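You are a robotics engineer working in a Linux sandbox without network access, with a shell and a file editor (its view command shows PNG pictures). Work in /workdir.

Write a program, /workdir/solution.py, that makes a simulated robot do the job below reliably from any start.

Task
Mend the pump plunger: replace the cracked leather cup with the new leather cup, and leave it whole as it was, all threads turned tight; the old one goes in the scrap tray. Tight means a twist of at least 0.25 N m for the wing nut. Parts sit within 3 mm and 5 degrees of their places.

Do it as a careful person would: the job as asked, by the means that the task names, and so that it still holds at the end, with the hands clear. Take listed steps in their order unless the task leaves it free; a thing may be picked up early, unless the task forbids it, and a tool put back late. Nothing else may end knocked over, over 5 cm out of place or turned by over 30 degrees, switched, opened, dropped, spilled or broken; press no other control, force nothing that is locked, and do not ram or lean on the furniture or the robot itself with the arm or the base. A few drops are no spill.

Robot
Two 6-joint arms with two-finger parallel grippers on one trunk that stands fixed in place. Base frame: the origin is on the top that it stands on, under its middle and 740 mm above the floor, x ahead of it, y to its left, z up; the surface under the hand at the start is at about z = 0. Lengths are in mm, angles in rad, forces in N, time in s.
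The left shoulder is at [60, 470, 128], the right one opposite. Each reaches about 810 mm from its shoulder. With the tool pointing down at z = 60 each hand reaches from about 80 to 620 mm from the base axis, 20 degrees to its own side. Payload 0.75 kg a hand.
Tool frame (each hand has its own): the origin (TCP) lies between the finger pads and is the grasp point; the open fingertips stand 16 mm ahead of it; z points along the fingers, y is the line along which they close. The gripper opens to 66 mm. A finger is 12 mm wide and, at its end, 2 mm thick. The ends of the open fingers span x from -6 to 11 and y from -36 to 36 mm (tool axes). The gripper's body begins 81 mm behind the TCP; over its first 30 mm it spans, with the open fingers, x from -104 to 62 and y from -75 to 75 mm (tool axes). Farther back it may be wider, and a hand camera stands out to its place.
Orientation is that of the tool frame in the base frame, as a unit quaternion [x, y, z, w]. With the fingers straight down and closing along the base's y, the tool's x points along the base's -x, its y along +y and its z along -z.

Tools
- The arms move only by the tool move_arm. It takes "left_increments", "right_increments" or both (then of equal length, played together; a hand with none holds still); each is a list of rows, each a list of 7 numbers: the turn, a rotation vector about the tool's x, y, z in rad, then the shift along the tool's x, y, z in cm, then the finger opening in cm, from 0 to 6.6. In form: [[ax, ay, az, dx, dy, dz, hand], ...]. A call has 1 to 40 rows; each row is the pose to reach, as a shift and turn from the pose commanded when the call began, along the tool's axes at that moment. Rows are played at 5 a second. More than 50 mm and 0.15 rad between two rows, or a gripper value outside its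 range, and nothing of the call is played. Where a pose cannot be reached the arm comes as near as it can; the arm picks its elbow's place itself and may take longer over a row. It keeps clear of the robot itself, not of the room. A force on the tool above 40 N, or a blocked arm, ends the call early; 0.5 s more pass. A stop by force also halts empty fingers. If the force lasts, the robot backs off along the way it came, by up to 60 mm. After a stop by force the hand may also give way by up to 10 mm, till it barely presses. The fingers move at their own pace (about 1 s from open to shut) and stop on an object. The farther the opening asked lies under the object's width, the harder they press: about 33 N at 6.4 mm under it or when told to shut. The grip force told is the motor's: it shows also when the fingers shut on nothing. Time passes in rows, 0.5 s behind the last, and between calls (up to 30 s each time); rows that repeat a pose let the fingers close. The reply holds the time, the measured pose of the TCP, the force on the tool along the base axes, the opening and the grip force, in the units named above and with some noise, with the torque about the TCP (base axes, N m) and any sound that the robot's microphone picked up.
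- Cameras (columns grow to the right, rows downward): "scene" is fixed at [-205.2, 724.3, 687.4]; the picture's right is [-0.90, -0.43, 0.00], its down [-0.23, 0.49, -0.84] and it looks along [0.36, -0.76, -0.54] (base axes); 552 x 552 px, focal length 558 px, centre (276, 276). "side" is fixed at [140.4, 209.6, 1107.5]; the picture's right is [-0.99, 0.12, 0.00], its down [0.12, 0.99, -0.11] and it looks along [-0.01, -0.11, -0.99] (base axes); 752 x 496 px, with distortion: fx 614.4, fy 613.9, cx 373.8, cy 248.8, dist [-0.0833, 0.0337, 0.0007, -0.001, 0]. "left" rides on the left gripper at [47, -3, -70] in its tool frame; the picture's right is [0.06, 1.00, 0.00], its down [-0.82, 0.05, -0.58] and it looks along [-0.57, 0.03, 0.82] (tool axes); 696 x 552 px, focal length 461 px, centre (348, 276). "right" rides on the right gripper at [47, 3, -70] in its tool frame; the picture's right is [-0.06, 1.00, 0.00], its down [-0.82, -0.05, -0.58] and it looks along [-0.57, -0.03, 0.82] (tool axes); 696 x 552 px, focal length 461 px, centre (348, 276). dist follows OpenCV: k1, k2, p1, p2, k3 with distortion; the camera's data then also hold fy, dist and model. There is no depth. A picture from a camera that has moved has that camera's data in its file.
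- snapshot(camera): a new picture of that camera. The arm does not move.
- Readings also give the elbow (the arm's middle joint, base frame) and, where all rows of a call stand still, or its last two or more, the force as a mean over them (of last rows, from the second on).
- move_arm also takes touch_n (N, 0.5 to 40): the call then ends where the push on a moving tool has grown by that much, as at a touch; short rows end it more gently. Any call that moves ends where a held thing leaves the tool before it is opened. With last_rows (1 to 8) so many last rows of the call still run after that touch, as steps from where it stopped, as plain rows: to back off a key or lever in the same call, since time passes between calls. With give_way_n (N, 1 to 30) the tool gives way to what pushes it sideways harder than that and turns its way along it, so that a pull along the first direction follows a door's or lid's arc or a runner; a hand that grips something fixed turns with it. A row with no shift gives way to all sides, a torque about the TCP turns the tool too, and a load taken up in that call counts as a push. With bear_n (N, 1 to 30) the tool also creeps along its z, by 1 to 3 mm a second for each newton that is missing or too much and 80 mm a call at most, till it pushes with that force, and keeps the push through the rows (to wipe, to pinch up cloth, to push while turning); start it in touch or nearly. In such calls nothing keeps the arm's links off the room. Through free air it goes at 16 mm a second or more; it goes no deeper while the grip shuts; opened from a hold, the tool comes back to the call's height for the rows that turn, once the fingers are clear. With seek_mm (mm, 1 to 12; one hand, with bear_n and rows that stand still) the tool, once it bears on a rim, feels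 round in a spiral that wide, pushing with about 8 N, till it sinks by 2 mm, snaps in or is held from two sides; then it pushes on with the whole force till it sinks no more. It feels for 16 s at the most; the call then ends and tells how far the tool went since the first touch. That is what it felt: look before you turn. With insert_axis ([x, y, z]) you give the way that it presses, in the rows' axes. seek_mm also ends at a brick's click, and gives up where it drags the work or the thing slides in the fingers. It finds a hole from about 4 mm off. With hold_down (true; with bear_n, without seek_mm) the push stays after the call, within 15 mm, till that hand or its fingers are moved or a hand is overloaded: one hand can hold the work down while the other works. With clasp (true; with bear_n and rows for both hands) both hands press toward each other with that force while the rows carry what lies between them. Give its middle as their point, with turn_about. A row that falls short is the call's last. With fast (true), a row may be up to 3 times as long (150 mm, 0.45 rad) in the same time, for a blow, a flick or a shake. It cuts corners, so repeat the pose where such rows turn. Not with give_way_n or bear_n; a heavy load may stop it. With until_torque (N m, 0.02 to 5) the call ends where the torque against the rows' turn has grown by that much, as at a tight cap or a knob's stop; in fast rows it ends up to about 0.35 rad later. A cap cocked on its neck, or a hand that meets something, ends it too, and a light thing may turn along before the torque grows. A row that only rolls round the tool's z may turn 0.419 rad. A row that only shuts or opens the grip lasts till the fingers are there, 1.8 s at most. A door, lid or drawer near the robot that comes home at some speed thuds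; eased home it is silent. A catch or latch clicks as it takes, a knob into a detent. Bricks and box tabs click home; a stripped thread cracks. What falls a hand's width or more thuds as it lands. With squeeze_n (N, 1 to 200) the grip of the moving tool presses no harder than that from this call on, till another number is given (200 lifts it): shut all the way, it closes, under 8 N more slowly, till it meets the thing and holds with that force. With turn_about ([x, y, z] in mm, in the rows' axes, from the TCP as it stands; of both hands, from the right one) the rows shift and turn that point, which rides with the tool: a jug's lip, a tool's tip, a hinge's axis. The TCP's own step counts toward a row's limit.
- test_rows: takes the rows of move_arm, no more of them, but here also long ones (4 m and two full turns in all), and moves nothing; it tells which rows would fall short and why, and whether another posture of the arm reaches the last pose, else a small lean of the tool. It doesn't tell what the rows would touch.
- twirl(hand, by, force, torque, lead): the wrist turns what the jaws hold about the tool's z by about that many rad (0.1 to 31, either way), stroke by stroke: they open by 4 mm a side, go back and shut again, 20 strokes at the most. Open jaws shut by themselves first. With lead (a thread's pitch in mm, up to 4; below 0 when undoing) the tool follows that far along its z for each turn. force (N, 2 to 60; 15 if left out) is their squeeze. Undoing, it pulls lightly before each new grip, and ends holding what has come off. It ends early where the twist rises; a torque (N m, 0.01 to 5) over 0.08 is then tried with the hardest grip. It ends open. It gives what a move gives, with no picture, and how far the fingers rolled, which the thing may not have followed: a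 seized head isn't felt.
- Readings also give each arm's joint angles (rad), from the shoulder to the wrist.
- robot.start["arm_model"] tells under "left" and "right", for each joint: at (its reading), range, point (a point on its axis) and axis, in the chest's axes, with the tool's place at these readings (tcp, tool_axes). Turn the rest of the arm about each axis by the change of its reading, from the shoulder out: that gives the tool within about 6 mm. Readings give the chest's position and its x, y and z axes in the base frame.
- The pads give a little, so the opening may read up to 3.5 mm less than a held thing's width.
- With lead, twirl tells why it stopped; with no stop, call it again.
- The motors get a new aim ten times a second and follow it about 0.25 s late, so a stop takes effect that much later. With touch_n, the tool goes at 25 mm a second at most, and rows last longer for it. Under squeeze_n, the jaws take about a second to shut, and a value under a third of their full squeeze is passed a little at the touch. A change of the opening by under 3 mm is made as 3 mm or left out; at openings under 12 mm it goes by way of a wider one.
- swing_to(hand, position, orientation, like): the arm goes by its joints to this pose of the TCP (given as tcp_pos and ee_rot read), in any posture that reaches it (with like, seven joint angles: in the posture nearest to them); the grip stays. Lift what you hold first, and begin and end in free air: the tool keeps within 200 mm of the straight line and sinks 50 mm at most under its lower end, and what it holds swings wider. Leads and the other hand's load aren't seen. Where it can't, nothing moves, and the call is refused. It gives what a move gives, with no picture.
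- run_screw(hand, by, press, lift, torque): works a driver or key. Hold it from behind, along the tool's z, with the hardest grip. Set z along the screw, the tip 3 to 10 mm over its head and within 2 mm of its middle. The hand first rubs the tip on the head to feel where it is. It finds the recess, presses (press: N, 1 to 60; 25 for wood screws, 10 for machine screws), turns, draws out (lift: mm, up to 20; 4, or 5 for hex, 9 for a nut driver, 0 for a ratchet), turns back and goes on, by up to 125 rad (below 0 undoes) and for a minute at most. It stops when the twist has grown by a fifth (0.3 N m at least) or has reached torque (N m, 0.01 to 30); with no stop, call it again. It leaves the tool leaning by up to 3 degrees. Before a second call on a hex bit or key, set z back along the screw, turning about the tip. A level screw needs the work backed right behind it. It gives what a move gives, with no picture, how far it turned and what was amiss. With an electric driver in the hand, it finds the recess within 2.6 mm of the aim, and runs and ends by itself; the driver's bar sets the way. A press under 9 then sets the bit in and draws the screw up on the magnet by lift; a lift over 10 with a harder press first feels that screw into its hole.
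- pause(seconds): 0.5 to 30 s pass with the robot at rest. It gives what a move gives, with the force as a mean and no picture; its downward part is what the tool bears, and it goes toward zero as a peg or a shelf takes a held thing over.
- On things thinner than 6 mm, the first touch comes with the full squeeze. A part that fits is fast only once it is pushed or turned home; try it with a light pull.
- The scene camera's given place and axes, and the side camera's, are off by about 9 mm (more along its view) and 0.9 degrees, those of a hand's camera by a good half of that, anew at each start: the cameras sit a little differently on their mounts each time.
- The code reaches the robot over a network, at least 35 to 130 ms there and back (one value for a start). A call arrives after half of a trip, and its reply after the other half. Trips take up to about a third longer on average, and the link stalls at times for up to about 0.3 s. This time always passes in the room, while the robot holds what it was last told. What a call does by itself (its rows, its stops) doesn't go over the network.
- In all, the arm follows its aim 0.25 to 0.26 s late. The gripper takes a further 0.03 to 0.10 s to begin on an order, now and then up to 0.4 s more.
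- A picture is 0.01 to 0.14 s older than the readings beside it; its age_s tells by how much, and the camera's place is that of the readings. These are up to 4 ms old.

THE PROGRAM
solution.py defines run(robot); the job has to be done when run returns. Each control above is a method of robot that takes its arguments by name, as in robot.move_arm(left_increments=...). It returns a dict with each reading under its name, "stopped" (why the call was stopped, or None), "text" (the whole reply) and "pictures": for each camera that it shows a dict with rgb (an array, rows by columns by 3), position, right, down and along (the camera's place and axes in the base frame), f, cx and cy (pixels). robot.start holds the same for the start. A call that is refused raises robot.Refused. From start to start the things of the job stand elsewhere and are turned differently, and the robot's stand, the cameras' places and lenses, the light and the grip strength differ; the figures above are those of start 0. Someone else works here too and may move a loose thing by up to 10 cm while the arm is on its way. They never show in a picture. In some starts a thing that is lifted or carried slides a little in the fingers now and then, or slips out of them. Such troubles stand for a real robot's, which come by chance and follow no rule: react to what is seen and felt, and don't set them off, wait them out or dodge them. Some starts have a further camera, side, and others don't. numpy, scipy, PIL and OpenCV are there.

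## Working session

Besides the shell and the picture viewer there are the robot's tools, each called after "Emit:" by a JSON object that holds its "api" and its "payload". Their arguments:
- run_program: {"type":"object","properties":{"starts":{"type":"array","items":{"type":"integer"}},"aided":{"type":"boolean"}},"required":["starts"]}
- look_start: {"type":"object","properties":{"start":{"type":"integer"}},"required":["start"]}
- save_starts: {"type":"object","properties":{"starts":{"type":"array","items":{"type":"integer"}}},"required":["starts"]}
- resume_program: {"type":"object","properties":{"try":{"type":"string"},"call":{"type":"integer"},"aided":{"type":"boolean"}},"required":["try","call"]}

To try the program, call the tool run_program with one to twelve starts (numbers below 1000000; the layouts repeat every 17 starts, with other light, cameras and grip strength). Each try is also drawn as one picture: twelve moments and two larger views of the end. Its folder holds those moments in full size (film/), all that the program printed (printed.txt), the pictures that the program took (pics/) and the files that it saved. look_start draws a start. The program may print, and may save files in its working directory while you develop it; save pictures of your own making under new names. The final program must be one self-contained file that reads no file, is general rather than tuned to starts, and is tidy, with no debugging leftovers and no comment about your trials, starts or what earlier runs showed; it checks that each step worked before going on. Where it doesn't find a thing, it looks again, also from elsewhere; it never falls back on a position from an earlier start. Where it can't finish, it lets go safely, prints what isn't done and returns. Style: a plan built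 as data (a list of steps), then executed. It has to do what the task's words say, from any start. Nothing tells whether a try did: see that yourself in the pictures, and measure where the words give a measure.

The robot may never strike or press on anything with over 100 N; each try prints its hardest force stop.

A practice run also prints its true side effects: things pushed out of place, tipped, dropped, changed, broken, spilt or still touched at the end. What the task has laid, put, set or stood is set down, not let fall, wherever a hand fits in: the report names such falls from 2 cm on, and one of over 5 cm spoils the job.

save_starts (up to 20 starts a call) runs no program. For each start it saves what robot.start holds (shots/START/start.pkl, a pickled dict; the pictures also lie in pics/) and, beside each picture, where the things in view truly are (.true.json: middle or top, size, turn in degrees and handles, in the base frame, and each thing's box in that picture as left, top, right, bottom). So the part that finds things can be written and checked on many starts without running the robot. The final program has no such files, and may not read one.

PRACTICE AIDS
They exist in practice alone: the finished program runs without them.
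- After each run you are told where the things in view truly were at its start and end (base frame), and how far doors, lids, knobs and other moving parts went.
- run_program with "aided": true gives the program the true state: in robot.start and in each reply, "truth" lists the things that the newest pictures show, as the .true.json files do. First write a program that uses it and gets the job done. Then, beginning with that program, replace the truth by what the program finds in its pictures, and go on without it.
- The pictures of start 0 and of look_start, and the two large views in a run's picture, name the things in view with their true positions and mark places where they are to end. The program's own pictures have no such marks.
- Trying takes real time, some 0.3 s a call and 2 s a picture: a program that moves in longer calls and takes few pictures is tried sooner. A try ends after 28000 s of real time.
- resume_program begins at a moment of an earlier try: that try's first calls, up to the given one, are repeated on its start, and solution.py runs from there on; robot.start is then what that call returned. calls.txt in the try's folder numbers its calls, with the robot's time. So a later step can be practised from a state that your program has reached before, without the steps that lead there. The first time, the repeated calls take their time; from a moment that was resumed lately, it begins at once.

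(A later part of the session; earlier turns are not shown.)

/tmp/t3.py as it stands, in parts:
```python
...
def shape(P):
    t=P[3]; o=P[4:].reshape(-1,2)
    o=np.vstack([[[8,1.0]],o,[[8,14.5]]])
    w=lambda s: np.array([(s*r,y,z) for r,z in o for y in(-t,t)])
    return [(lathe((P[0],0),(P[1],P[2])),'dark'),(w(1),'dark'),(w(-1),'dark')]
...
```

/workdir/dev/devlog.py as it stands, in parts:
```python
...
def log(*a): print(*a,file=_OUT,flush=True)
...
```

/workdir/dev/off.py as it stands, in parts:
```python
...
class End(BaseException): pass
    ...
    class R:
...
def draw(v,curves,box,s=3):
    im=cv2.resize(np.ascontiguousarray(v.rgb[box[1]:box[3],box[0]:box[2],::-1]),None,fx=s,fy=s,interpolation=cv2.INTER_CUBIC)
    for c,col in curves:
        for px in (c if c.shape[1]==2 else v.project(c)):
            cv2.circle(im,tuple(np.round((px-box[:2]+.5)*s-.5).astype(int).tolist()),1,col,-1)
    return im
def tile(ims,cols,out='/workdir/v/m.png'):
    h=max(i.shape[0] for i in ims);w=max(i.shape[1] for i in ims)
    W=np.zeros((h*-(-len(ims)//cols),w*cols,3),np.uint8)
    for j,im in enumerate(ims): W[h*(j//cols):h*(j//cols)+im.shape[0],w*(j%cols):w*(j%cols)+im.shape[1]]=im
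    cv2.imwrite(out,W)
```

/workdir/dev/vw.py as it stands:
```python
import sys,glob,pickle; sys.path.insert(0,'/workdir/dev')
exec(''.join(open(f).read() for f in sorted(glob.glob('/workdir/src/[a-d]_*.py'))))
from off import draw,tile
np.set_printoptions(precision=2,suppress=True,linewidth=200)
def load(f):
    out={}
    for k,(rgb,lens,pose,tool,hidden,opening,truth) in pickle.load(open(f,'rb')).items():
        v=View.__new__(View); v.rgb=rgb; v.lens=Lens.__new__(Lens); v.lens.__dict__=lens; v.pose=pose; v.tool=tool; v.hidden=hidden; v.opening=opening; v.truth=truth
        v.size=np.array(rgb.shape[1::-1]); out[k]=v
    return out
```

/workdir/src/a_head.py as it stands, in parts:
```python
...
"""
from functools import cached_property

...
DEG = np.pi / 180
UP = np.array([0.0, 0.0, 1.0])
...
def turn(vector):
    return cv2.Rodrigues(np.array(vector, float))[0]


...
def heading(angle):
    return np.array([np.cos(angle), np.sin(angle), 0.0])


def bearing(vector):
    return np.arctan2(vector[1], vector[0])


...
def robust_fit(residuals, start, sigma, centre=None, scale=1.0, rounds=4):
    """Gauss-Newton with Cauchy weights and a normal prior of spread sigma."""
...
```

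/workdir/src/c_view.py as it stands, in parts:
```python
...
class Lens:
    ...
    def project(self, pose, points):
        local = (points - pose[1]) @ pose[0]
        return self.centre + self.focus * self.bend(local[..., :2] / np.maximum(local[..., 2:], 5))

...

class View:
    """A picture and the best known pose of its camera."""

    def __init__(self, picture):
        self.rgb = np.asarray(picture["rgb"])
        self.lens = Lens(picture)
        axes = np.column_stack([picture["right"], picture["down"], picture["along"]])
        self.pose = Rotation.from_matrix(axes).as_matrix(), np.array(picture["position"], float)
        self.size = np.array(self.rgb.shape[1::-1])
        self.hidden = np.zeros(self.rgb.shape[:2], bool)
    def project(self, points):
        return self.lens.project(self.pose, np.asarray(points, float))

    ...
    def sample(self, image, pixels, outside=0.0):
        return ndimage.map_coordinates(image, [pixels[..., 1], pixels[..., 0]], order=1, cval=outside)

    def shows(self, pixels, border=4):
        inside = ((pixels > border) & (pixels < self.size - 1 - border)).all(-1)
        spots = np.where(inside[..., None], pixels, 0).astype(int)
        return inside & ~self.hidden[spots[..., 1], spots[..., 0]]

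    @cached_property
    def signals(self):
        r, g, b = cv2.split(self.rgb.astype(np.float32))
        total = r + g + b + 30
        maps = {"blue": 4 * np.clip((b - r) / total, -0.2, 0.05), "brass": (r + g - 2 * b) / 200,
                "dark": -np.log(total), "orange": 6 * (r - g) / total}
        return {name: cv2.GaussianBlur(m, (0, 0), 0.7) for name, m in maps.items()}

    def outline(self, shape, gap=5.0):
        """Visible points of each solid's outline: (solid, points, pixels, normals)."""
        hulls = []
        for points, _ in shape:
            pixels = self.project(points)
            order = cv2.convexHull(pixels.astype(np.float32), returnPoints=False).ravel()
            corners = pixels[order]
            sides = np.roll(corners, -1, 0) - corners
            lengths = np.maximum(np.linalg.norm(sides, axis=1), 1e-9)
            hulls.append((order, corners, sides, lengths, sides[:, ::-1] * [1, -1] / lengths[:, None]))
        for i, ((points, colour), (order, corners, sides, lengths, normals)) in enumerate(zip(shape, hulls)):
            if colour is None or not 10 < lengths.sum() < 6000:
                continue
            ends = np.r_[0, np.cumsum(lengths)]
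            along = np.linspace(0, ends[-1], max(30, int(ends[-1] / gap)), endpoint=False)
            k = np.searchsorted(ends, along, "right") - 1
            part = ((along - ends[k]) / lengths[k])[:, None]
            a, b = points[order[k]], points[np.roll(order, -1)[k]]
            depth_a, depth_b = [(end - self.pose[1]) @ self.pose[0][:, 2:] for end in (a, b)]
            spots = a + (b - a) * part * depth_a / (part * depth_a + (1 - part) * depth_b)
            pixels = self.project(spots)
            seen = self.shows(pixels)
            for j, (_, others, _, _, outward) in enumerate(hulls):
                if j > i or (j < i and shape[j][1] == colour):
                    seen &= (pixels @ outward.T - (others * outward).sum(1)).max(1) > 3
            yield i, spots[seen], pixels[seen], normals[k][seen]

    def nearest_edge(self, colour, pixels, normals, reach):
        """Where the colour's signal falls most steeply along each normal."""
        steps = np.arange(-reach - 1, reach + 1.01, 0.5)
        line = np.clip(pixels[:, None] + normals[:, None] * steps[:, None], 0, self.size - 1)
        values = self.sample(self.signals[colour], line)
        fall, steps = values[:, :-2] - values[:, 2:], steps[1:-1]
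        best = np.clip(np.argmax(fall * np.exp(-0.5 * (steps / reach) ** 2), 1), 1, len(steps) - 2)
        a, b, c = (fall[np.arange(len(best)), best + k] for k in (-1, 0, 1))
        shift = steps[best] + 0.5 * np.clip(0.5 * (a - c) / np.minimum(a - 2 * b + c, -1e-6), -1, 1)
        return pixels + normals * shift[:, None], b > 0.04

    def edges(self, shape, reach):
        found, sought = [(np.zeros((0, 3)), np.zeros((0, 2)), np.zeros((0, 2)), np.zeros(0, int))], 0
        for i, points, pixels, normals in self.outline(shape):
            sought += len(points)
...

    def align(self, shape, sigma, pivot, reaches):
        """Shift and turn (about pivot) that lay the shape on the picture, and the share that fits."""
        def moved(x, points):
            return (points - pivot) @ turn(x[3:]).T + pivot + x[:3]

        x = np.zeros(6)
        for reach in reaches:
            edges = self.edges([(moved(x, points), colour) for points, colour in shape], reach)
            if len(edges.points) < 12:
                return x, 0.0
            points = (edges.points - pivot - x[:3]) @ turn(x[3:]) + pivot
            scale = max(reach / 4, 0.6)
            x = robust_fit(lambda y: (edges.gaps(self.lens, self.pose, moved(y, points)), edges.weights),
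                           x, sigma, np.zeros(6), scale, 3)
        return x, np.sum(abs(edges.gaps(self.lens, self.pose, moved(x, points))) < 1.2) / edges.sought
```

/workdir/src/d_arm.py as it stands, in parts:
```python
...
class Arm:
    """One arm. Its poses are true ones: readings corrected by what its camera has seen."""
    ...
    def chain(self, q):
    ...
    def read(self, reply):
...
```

View /workdir/v/m.png

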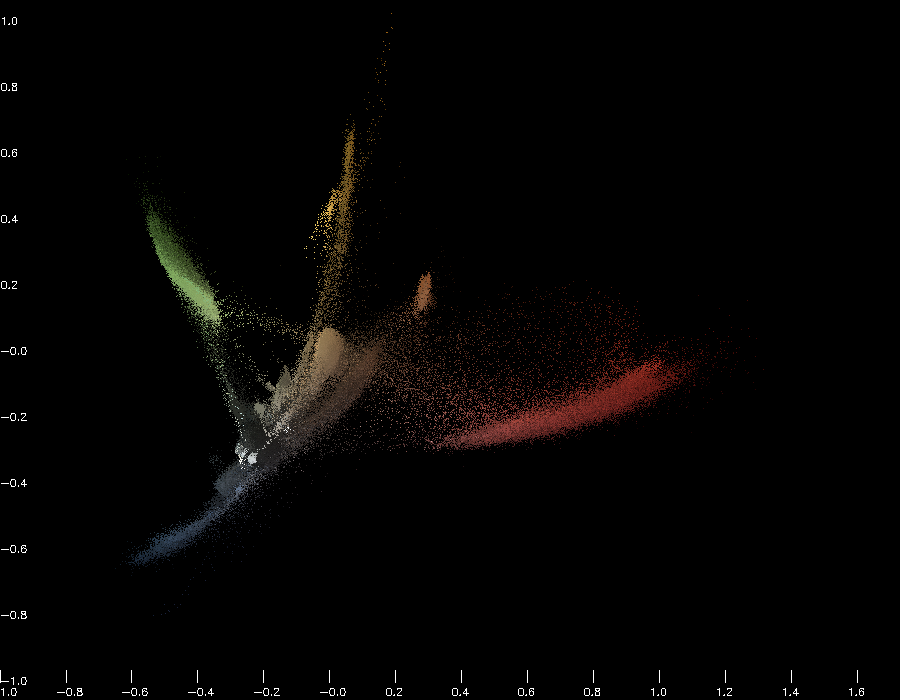

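```bash
cd /workdir && mkdir -p old && cp -r src old/src1 && cat > src/b_shapes.py <<'EOF'

# ---------------------------------------------------------------- shapes
# A shape is a list of convex solids (points, colour), lowest first. The colour
# names the picture signal that rises into the solid; None only hides others.

def rounded_box(x, y, z, radius):
    bounds = np.array([x, y, z], float)
    ways = [heading(a * DEG) * np.cos(b * DEG) + UP * np.sin(b * DEG)
            for b in (0, 30, 60) for a in (0, 30, 60, 90)] + [UP]
    corner = np.diff(bounds).ravel() / 2 - radius + radius * np.array(ways)
    signs = [(a, b, c) for a in (-1, 1) for b in (-1, 1) for c in (-1, 1)]
    return np.concatenate([bounds.mean(1) + corner * sign for sign in signs])


def lathe(*profile, stretch=(0, 0)):
    """Rings of (radius, z); stretched, they become rectangles with round corners."""
    ring = np.array([heading(a) for a in np.arange(2.5, 360, 5) * DEG])
    return np.concatenate([ring * radius + np.sign(ring) * [*stretch, 0] + UP * z for radius, z in profile])


def wing(side):
    outline = [(8, 1), (18.7, 6.3), (26.9, 17.2), (26.9, 21.5), (21.1, 26.5), (17.5, 23.8), (8, 14.5)]
    return np.array([(side * r, y, z) for r, z in outline for y in (-2.25, 2.25)], float)


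def placed(shape, R, p):
    return [(points @ R.T + p, colour) for points, colour in shape]


def hiding(shape):
    return [(points, None) for points, _ in shape]


def fingers(opening):
    """Both fingers in the tool frame, as the hand camera sees their outline."""
    corners = np.array([(16.5, 20.3, -26.2), (8.3, 0.27, 16.5), (-1.5, -0.21, 15.3), (-22.7, 5.87, -41.3)])
    return [(corners + [0, opening / 2, 0]) * [1, side, 1] for side in (-1, 1)]


NUT, COLLAR, PLATE, OLD_CUP, NEW_CUP, TRAY = (
    "wing nut", "collar", "follower plate", "cracked cup", "new cup", "scrap tray")

# A loose thing: its shape, its colour, the radius and height of the patch by which it
# is spotted, its radius and height as an obstacle, its seat on the rod, the grip force.
Kind = namedtuple("Kind", "shape colour patch bulk seat squeeze")
CUP = lathe((29, 0), (29, 11.9), (25.1, 18))
KINDS = {
    NUT: Kind([(lathe((11.9, 0), (10, 15.2)), "dark"), (wing(1), "dark"), (wing(-1), "dark")],
              "dark", (11, 10), (27, 27), 150.0, 200),
    COLLAR: Kind([(lathe((13, 8), (11, 12)), "steel"), (lathe((6.4, 12)), "dull")],
                 "steel", (13, 11), (13, 12), 138.0, 25),
    PLATE: Kind([(lathe((23.9, 1.2), (23.9, 7.9), (22.8, 9.8)), "brass"), (lathe((12.5, 10), (12.5, 16)), None)],
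                "brass", (24, 9), (24, 16), 122.0, 25),
    OLD_CUP: Kind([(CUP, "dark")], "worn", (29, 13), (29, 18), 104.0, 12),
    NEW_CUP: Kind([(CUP, "orange")], "orange", (29, 13), (29, 18), 104.0, 12),
    TRAY: Kind([(lathe((8, 0), (12, 28), stretch=(63, 48)), "red")], "red", (72, 18), (90, 28), None, None),
}

# The vise in its own frame: the plunger rod at the origin, x toward the handle.
VISE = [(rounded_box((-75.8, 86.1), (-50.9, 50.9), (0, 10.9), 4.8), "blue"),
        (rounded_box((-60.5, 75.6), (-28.4, 28.4), (5, 42), 5.6), "blue"),
        (rounded_box((13.9, 40.6), (-40.3, 40.3), (41, 73.7), 4.7), "blue"),
        (rounded_box((-40.3, -13.9), (-40.3, 40.3), (41, 73.7), 4.7), "blue"),
        (rounded_box((-14, 14), (-42, 42), (50, 75), 1), None),
        (rounded_box((75, 110), (-8, 8), (20, 38), 1), None),
        (rounded_box((92, 108), (-62, 62), (24, 34), 1), None),
        (lathe((24, 100), (24, 119)), None)]
STUD_TOP = 163.9
THREAD_TOP = 160.4
PITCH = 1.75
STUD = [(lathe((6, 146), (6, THREAD_TOP)), None), (lathe((5.1, STUD_TOP)), "brass")]
EOF
sed -i 's/^from functools import cached_property/from collections import namedtuple\nfrom functools import cached_property/' src/a_head.py
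python3 - <<'EOF'
s=open('/workdir/src/c_view.py').read()
a=s.index("    @cached_property\n    def signals"); b=s.index("    def outline(")
s=s[:a]+'''    @cached_property
    def signals(self):
        """Images that rise steeply into things of each colour."""
        r, g, b = cv2.split(self.rgb.astype(np.float32))
        total = r + g + b + 30
        maps = {"blue": 4 * np.clip((b - r) / total, -0.2, 0.05), "brass": (r + g - 2 * b) / 200,
                "dark": -np.log(total), "orange": 6 * (r - g) / total, "red": 4 * (r + b - 2 * g) / total,
                "steel": b / 120, "dull": -b / 120}
        return {name: cv2.GaussianBlur(m, (0, 0), 0.7) for name, m in maps.items()}

    @cached_property
    def colours(self):
        """Masks of each colour, judged against the wood of the table under this light."""
        r, g, b = cv2.split(cv2.GaussianBlur(self.rgb.astype(np.float32), (0, 0), 1) + 4)
        red, yellow, light = np.log(r / g), np.log(g / b), np.log(r + g + b)
        warm = (red > 0.05) & (red < 0.38) & (yellow > 0.19) & (yellow < 0.55) & (light > 5)
        wood = [np.median(m[warm]) for m in (red, yellow, light)] if warm.sum() > 2000 else (0.2, 0.32, 5.7)
        red, yellow, light = red - wood[0], yellow - wood[1], light - wood[2]
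        masks = {"wood": (abs(red) < 0.07) & (abs(yellow) < 0.12) & (light > -0.8),
                 "orange": (abs(red - 0.29) < 0.12) & (abs(yellow - 0.17) < 0.15),
                 "red": (red > 0.25) & (yellow < 0.02),
                 "blue": (red + yellow < -0.88) & (red < -0.35),
                 "brass": (yellow > 0.2) & (abs(red) < 0.17),
                 "dark": (light < -0.4) & (red < -0.12),
                 "worn": (light < -0.1) & (abs(red + 0.07) < 0.12) & (abs(yellow + 0.27) < 0.13),
                 "steel": (light > 0.15) & (yellow < -0.17)}
        masks["ground"] = masks["wood"] | masks["red"]
        return {name: mask.astype(np.float32) for name, mask in masks.items()}

    def share(self, colour, grid, z, inner, outer):
        """For each point of a square grid, the seen share of a ring round it that has this colour."""
        cell = grid[1, 0, 0] - grid[0, 0, 0]
        pixels = self.project(np.dstack([grid, np.full(grid.shape[:2], z)]))
        seen = self.shows(pixels, 0).astype(np.float32)
        span = np.arange(-(outer // cell), outer // cell + 1) * cell
        radii = np.hypot(*np.meshgrid(span, span))
        ring = ((radii >= inner) & (radii <= outer)).astype(np.float32)
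        have, seen = (cv2.filter2D(m, -1, ring / ring.sum(), borderType=cv2.BORDER_CONSTANT)
                      for m in (self.sample(self.colours[colour], pixels) * seen, seen))
        return have / np.maximum(seen, 0.6)

'''+s[b:]
a=s.index("    def align(")
s=s[:a]+'''    def contrast(self, shape, width):
        """A quick measure of how well the shape's outline parts its colour from the rest."""
        total = 0.0
        for i, _, pixels, normals in self.outline(shape, 8.0):
            inside, outside = (self.sample(self.signals[shape[i][1]], np.clip(pixels + w * normals, 0, self.size - 1))
                               for w in (-width, width))
            total += np.clip(inside - outside, -0.4, 0.4).sum()
        return total

    def align(self, shape, R, p, sigma, reach):
        """Lay the shape on the picture from this pose on; sigma bounds the shift and the turn."""
        def pose(x):
            return turn(x[3:]) @ R, p + x[:3]

        def gaps(x):
            R_now, p_now = pose(x)
            return edges.gaps(self.lens, self.pose, points @ R_now.T + p_now), edges.weights

        x = np.zeros(6)
        for reach in np.geomspace(max(reach, 4), 3, 4):
            edges = self.edges(placed(shape, *pose(x)), reach)
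            if len(edges.points) < 12:
                return Fit(R, p, 0.0)
            points = (edges.points - pose(x)[1]) @ pose(x)[0]
            x = robust_fit(gaps, x, np.maximum(sigma, 1e-4), np.zeros(6), max(reach / 4, 0.6), 3)
        tolerance = max(1.2, 0.4 * self.scale(p))
        return Fit(*pose(x), np.sum(abs(gaps(x)[0]) < tolerance) / max(edges.sought, 30))

    def scale(self, point):
        """Pixels to a millimetre at this point."""
        return self.lens.focus[0] / max((point - self.pose[1]) @ self.pose[0][:, 2], 40)

    def match(self, shape, guesses, sigma, slack, keep=3):
        """The best fit from the most promising of these (position, yaw) guesses, each within slack mm."""
        reach = min(slack * self.scale(guesses[0][0]), 30)
        poses = [(turn(UP * yaw), p) for p, yaw in guesses]
        if len(poses) > keep:
            poses.sort(key=lambda pose: -self.contrast(placed(shape, *pose), max(reach / 2, 2)))
        return max((self.align(shape, *pose, sigma, reach) for pose in poses[:keep]), key=lambda fit: fit.share)

    def spot_vise(self, near, reach):
        """(score, place) where brass stands over blue."""
        grid = square_grid(near, reach + 70, 5)
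        score = self.share("blue", grid, 40, 0, 65) * self.share("brass", grid, 128, 0, 24)
        return peaks(score, grid, near, reach, 100, 0.02)

    def spot(self, name, near, reach, level=0.0):
        """(score, place) of patches of this thing's colour and size with bare ground around."""
        kind = KINDS[name]
        radius, height = kind.patch
        grid = square_grid(near, reach + radius + 30, radius / 6)
        score = (self.share(kind.colour, grid, level + height, 0, radius)
                 * self.share("ground", grid, level, 1.25 * radius + 6, 1.25 * radius + 20))
        return peaks(score, grid, near, reach, 2 * radius, 0.15)

    def find(self, name, near, reach, level=0.0):
        """The fit of this thing standing upright within reach of a place, or None."""
        yaws = np.arange(0, np.pi, 15 * DEG) if name in (NUT, TRAY) else [0.0]
        slack = KINDS[name].patch[0] / 4 + 1
        sigma = [2 * slack, 2 * slack, 1, 0, 0, 0.2 if len(yaws) > 1 else 0]
        fits = [self.match(KINDS[name].shape, [(place + UP * level, yaw) for yaw in yaws], sigma, slack)
                for _, place in self.spot(name, near, reach, level)]
        return max((fit for fit in fits if fit.share > 0.5), key=lambda fit: fit.share, default=None)
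'''
s=s.replace('''class View:
''','''class Fit(namedtuple("Fit", "R p share")):
    """A thing's pose, and the share of its outline that the picture bears out."""

    @property
    def yaw(self):
        return bearing(self.R[:, 0])

    @property
    def tilt(self):
        return np.arccos(min(self.R[2, 2], 1.0))


def square_grid(centre, reach, cell):
    span = np.arange(-reach, reach + cell, cell)
    return np.dstack(np.meshgrid(centre[0] + span, centre[1] + span, indexing="ij"))


def peaks(score, grid, near, reach, spacing, least):
    """Up to three (score, place) maxima within reach of a place."""
    score = score * (np.linalg.norm(grid - near[:2], axis=2) < reach)
    found = []
    while len(found) < 3 and score.max() > least:
        around = np.linalg.norm(grid - grid[np.unravel_index(score.argmax(), score.shape)], axis=2) < spacing
        found.append((score.max(), np.r_[grid[around & (score > 0.93 * score.max())].mean(0), 0]))
        score = score * ~around
    return found


class View:
''')
open('/workdir/src/c_view.py','w').write(s)
EOF
cat > /tmp/t8.py <<'EOF'
exec(open('/workdir/dev/vw.py').read())
from scipy.optimize import least_squares
views=load('/tmp/views12.pkl'); c=np.array([177.87,36.86,0])
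def fitshape(shape,P0,sd,items,sdpos=.7):
    # items: (view, position, yaw)
    P0=np.array(P0,float); P=P0.copy(); X=np.zeros(3*len(items))
    def sh(P,X,i): return placed(shape(P),turn(UP*(items[i][2]+X[3*i+2]*.02)),items[i][1]+np.r_[X[3*i:3*i+2],0])
    for reach in (12,8,5,4,3,3):
        E=[views[k].edges(sh(P,X,i),reach) for i,(k,_,_) in enumerate(items)]
        def res(z):
            P,X=z[:len(P0)],z[len(P0):]; r=[]
            for i,(k,_,_) in enumerate(items):
                e=E[i]
                for j,(pts,_) in enumerate(sh(P,X,i)):
                    m=e.solid==j
                    if m.any(): r.append((views[k].project(pts)@e.normals[m].T).max(0)-(e.pixels[m]*e.normals[m]).sum(1))
            return np.r_[np.concatenate(r),X/sdpos,(P-P0)/sd]
        z=least_squares(res,np.r_[P,X],loss='cauchy',f_scale=.7,max_nfev=6); P,X=z.x[:len(P0)],z.x[len(P0):]
    print(np.median(abs(z.fun)).round(2),P,'\n',X.reshape(-1,3).T)
    ims=[]
    for i,(k,p,_) in enumerate(items):
        v=views[k]; o=[(o[2],(0,255,0)) for o in v.outline(sh(P,X,i),3)]; px=np.concatenate([a for a,_ in o]); lo=np.maximum(px.min(0)-12,0).astype(int); hi=(px.max(0)+12).astype(int)
        ims.append(draw(v,o,np.r_[lo,hi],300/max(hi-lo)))
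    return ims
def held(k,z): R,p=views[k].tool; return p+R@[0,0,z]
ims=[]
pc=c+[-60.5,210.3,0]
ims+=fitshape(lambda P:[(lathe((P[0],P[1]),(P[2],P[3])),'steel'),(lathe((P[4],P[5])),'dull')],[13,8,11,12,6.4,12],[2,3,2,.3,1,.3],
  [(k,pc,0) for k in(121,124,126,254,261,263)]+[(118,held(118,19.2),0),(116,held(116,19.2),0)]+[(k,held(k,18.2)+views[k].tool[0][:,0]*1.,0) for k in (265,267,270)]+[(272,held(272,18.2),0)],2)
pt=np.array([294,-137,0])-[184,42,0]+c
ims+=fitshape(lambda P:[(lathe((P[0],0),(P[1],P[2]),stretch=(P[3],P[4])),'red')],[8,12,28,63,48],[5,5,.5,5,5],[(k,pt,121*DEG) for k in(3,9,104,130,184,188)],3)
tile(ims,6)
EOF
python3 /tmp/t8.py
```

```text
0.3 [12.74 10.43 12.53 12.2   6.46 12.88] 
 [[-0.11 -0.09 -0.26 -0.59  0.03 -0.56 -0.42 -0.43  0.09  0.09  0.14 -0.2 ]
 [ 0.94  0.72  0.39  0.41  0.63 -0.13  0.98  0.96 -0.35 -0.5  -0.47  0.51]
 [-0.3  -0.07  0.06  0.1  -0.25 -0.02  0.1  -0.02  1.77  0.87  1.11 -0.85]]
0.47 [ 9.09 11.26 27.93 61.8  48.21] 
 [[ 2.53 -0.84 -1.24 -1.31 -1.19 -0.78]
 [ 1.44 -1.14 -0.74 -0.93 -1.24 -1.61]
 [ 0.59 -0.19 -0.13 -0.37 -0.06 -0.43]]
```

View /workdir/v/m.png

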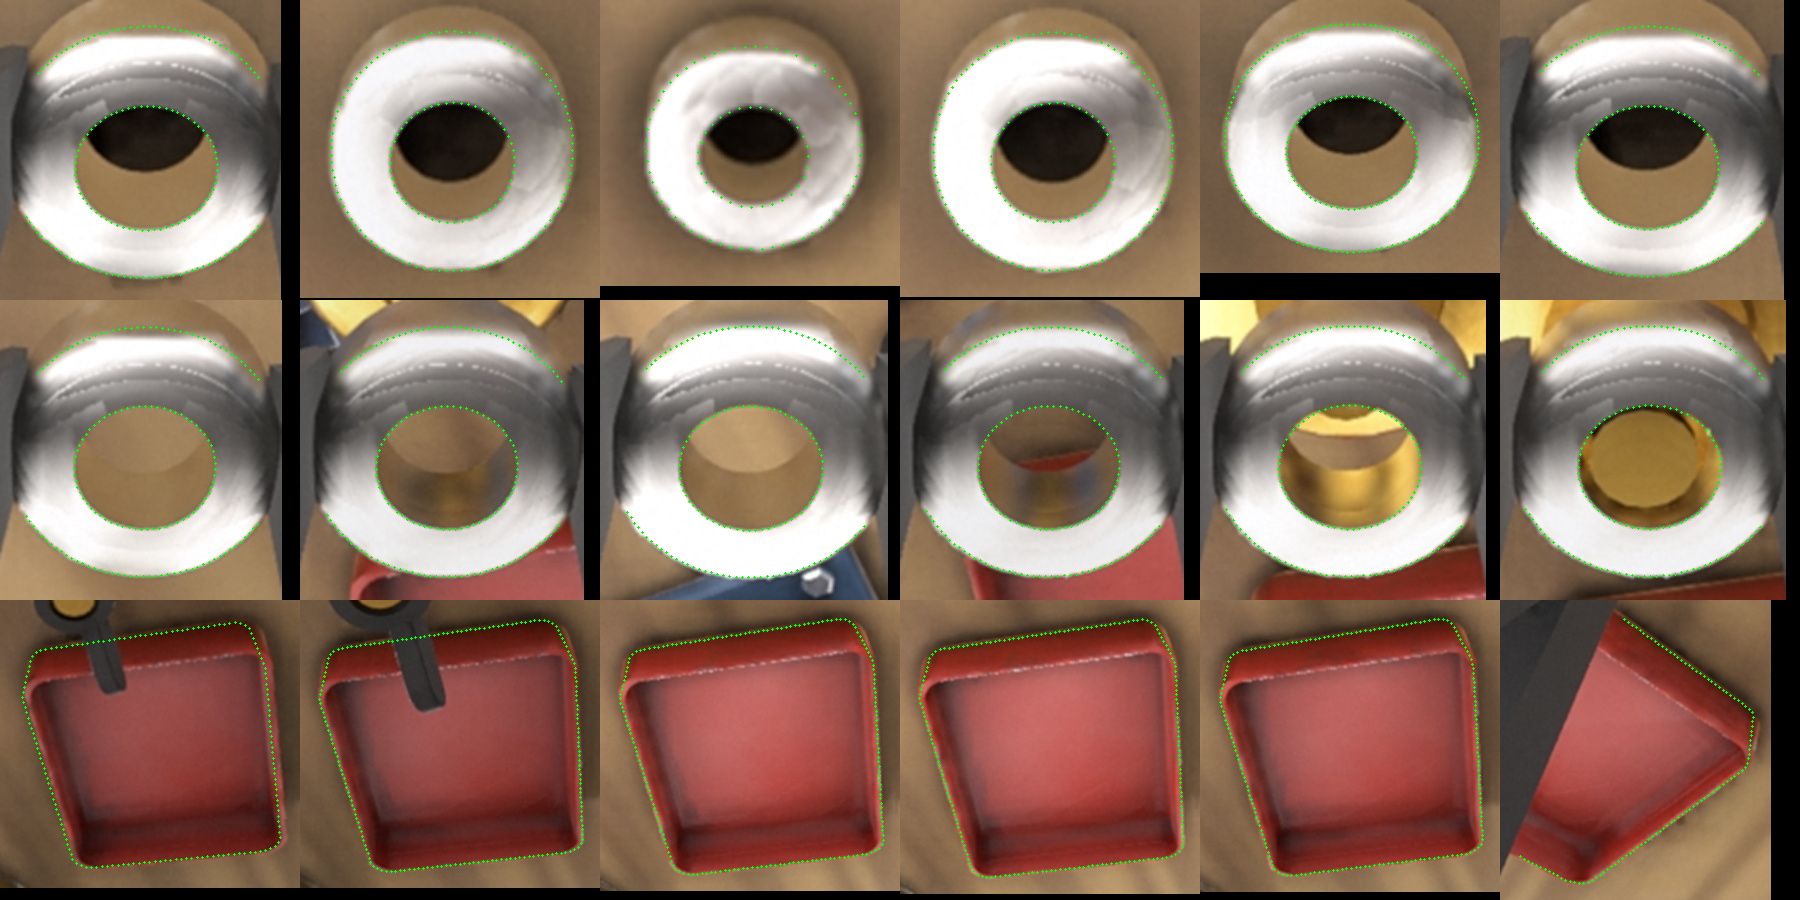

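```bash
cd /workdir && python3 - <<'EOF'
s=open('src/b_shapes.py').read()
s=s.replace('[(lathe((13, 8), (11, 12)), "steel"), (lathe((6.4, 12)), "dull")]','[(lathe((12.55, 12)), "steel"), (lathe((6.5, 12)), "dull")]')
s=s.replace('lathe((8, 0), (12, 28), stretch=(63, 48))','lathe((9, 0), (11.5, 28), stretch=(62, 48.2))')
open('src/b_shapes.py','w').write(s)
EOF
cat > /tmp/t9.py <<'EOF'
exec(open('/workdir/dev/vw.py').read())
ims=[]
for s,cam,side in((13,'scene','right'),(13,'side','right'),(6,'side','left'),(9,'side','right'),(3,'side','left'),(14,'scene','right')):
    class R: start=pickle.load(open(f'/workdir/shots/{s}/start.pkl','rb'))
    A=Arm(R,side); v=View(R.start['pictures'][cam]); Rm,p=A.pose
    def rect(z): 
        t=np.linspace(0,1,15)[:,None]; c=np.array([(-104,-75,z),(62,-75,z),(62,75,z),(-104,75,z)],float)
        return np.concatenate([c[i]+(c[(i+1)%4]-c[i])*t for i in range(4)])@Rm.T+p
    pts=A.chain(A.q)[2]; link=np.concatenate([np.linspace(pts[a],pts[b],15) for a,b in((1,2),(2,4),(4,5))])
    px=v.project(np.r_[rect(-81),link,[p]]); lo=np.maximum(px.min(0)-30,0).astype(int); hi=np.minimum(px.max(0)+30,v.size).astype(int)
    ims.append(draw(v,[(rect(-81),(0,255,0)),(rect(-111),(0,255,255)),(link,(0,0,255)),(p[None],(255,0,255))],np.r_[lo,hi],520/max(hi-lo)))
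tile(ims,3)
EOF
python3 /tmp/t9.py
```

```text
(no output)
```

View /workdir/v/m.png

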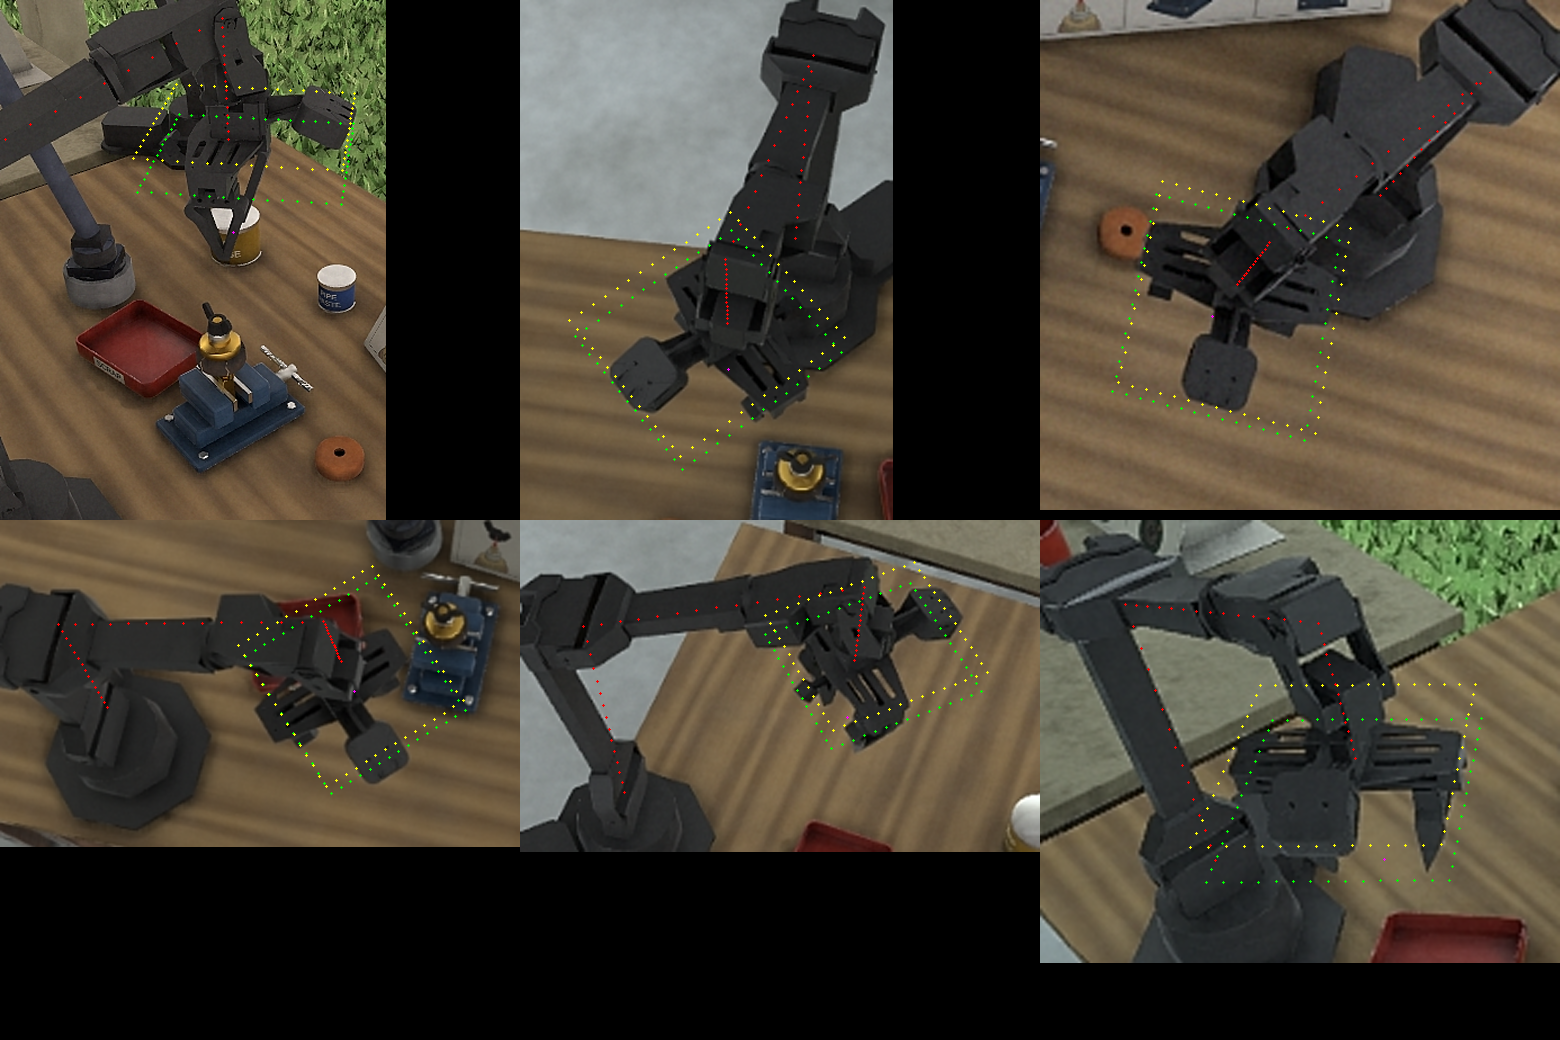

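```bash
cd /workdir && cat >> /tmp/t8.py <<'EOF'
ims=fitshape(lambda P:[(lathe((P[0],P[1]),(P[2],P[3])),'brass'),(lathe((P[4],146),(P[4],160.4),(P[5],163.9)),'brass')],[23,112,23,119,6,5.1],[2,5,2,2,1,1],[(k,c,0) for k in(184,186,188)],.5)
pp=c+[16,231,0]
ims+=fitshape(lambda P:[(lathe((P[0],P[1]),(P[0],P[2]),(P[3],P[4])),'brass'),(lathe((12.5,10),(12.5,16)),None)],[23.9,1.2,7.9,22.8,9.8],[1,2,2,1,2],[(k,pp,0) for k in(143,146,148,226,236,238)]+[(k,held(k,18.47),0) for k in(240,245)],1.5)
pn=c+[-98.8,70.6,0]
ims+=fitshape(lambda P:[(lathe((P[0],0),(P[1],P[2]),(P[3],P[4]),(P[5],18)),'orange'),(lathe((P[6],18)),'dark')],[29,29,11.9,27.5,16,25.1,6.2],[1,1,2,1,1,1,1],[(k,pn,0) for k in(102,124,126,128,192,207,209)],1.5)
tile(ims,6)
EOF
python3 /tmp/t8.py | tail -12
```

```text
0.34 [ 23.43 109.02  23.41 115.23   6.05   4.85] 
 [[-0.18 -0.18 -0.11]
 [-0.22 -0.09  0.44]
 [-0.   -0.01 -0.01]]
0.36 [23.72  2.72  9.65 22.61 11.49] 
 [[-0.41 -0.66 -0.32 -0.44 -0.61  0.56 -0.12  0.  ]
 [ 2.07  1.66  1.15  1.73  2.13  2.05  0.48  0.64]
 [ 4.13  0.09 -0.03 -0.09  5.78  7.81  1.29 -0.08]]
0.42 [28.51 28.78 11.92 28.24 14.88 24.91  6.25] 
 [[ 0.09  1.79  1.56  1.16  0.44  0.46  0.34]
 [-1.15 -0.87 -0.8  -1.59 -0.36 -0.22 -0.15]
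 [ 0.1   0.03  0.06 -0.03  2.52 -2.83 56.21]]
```

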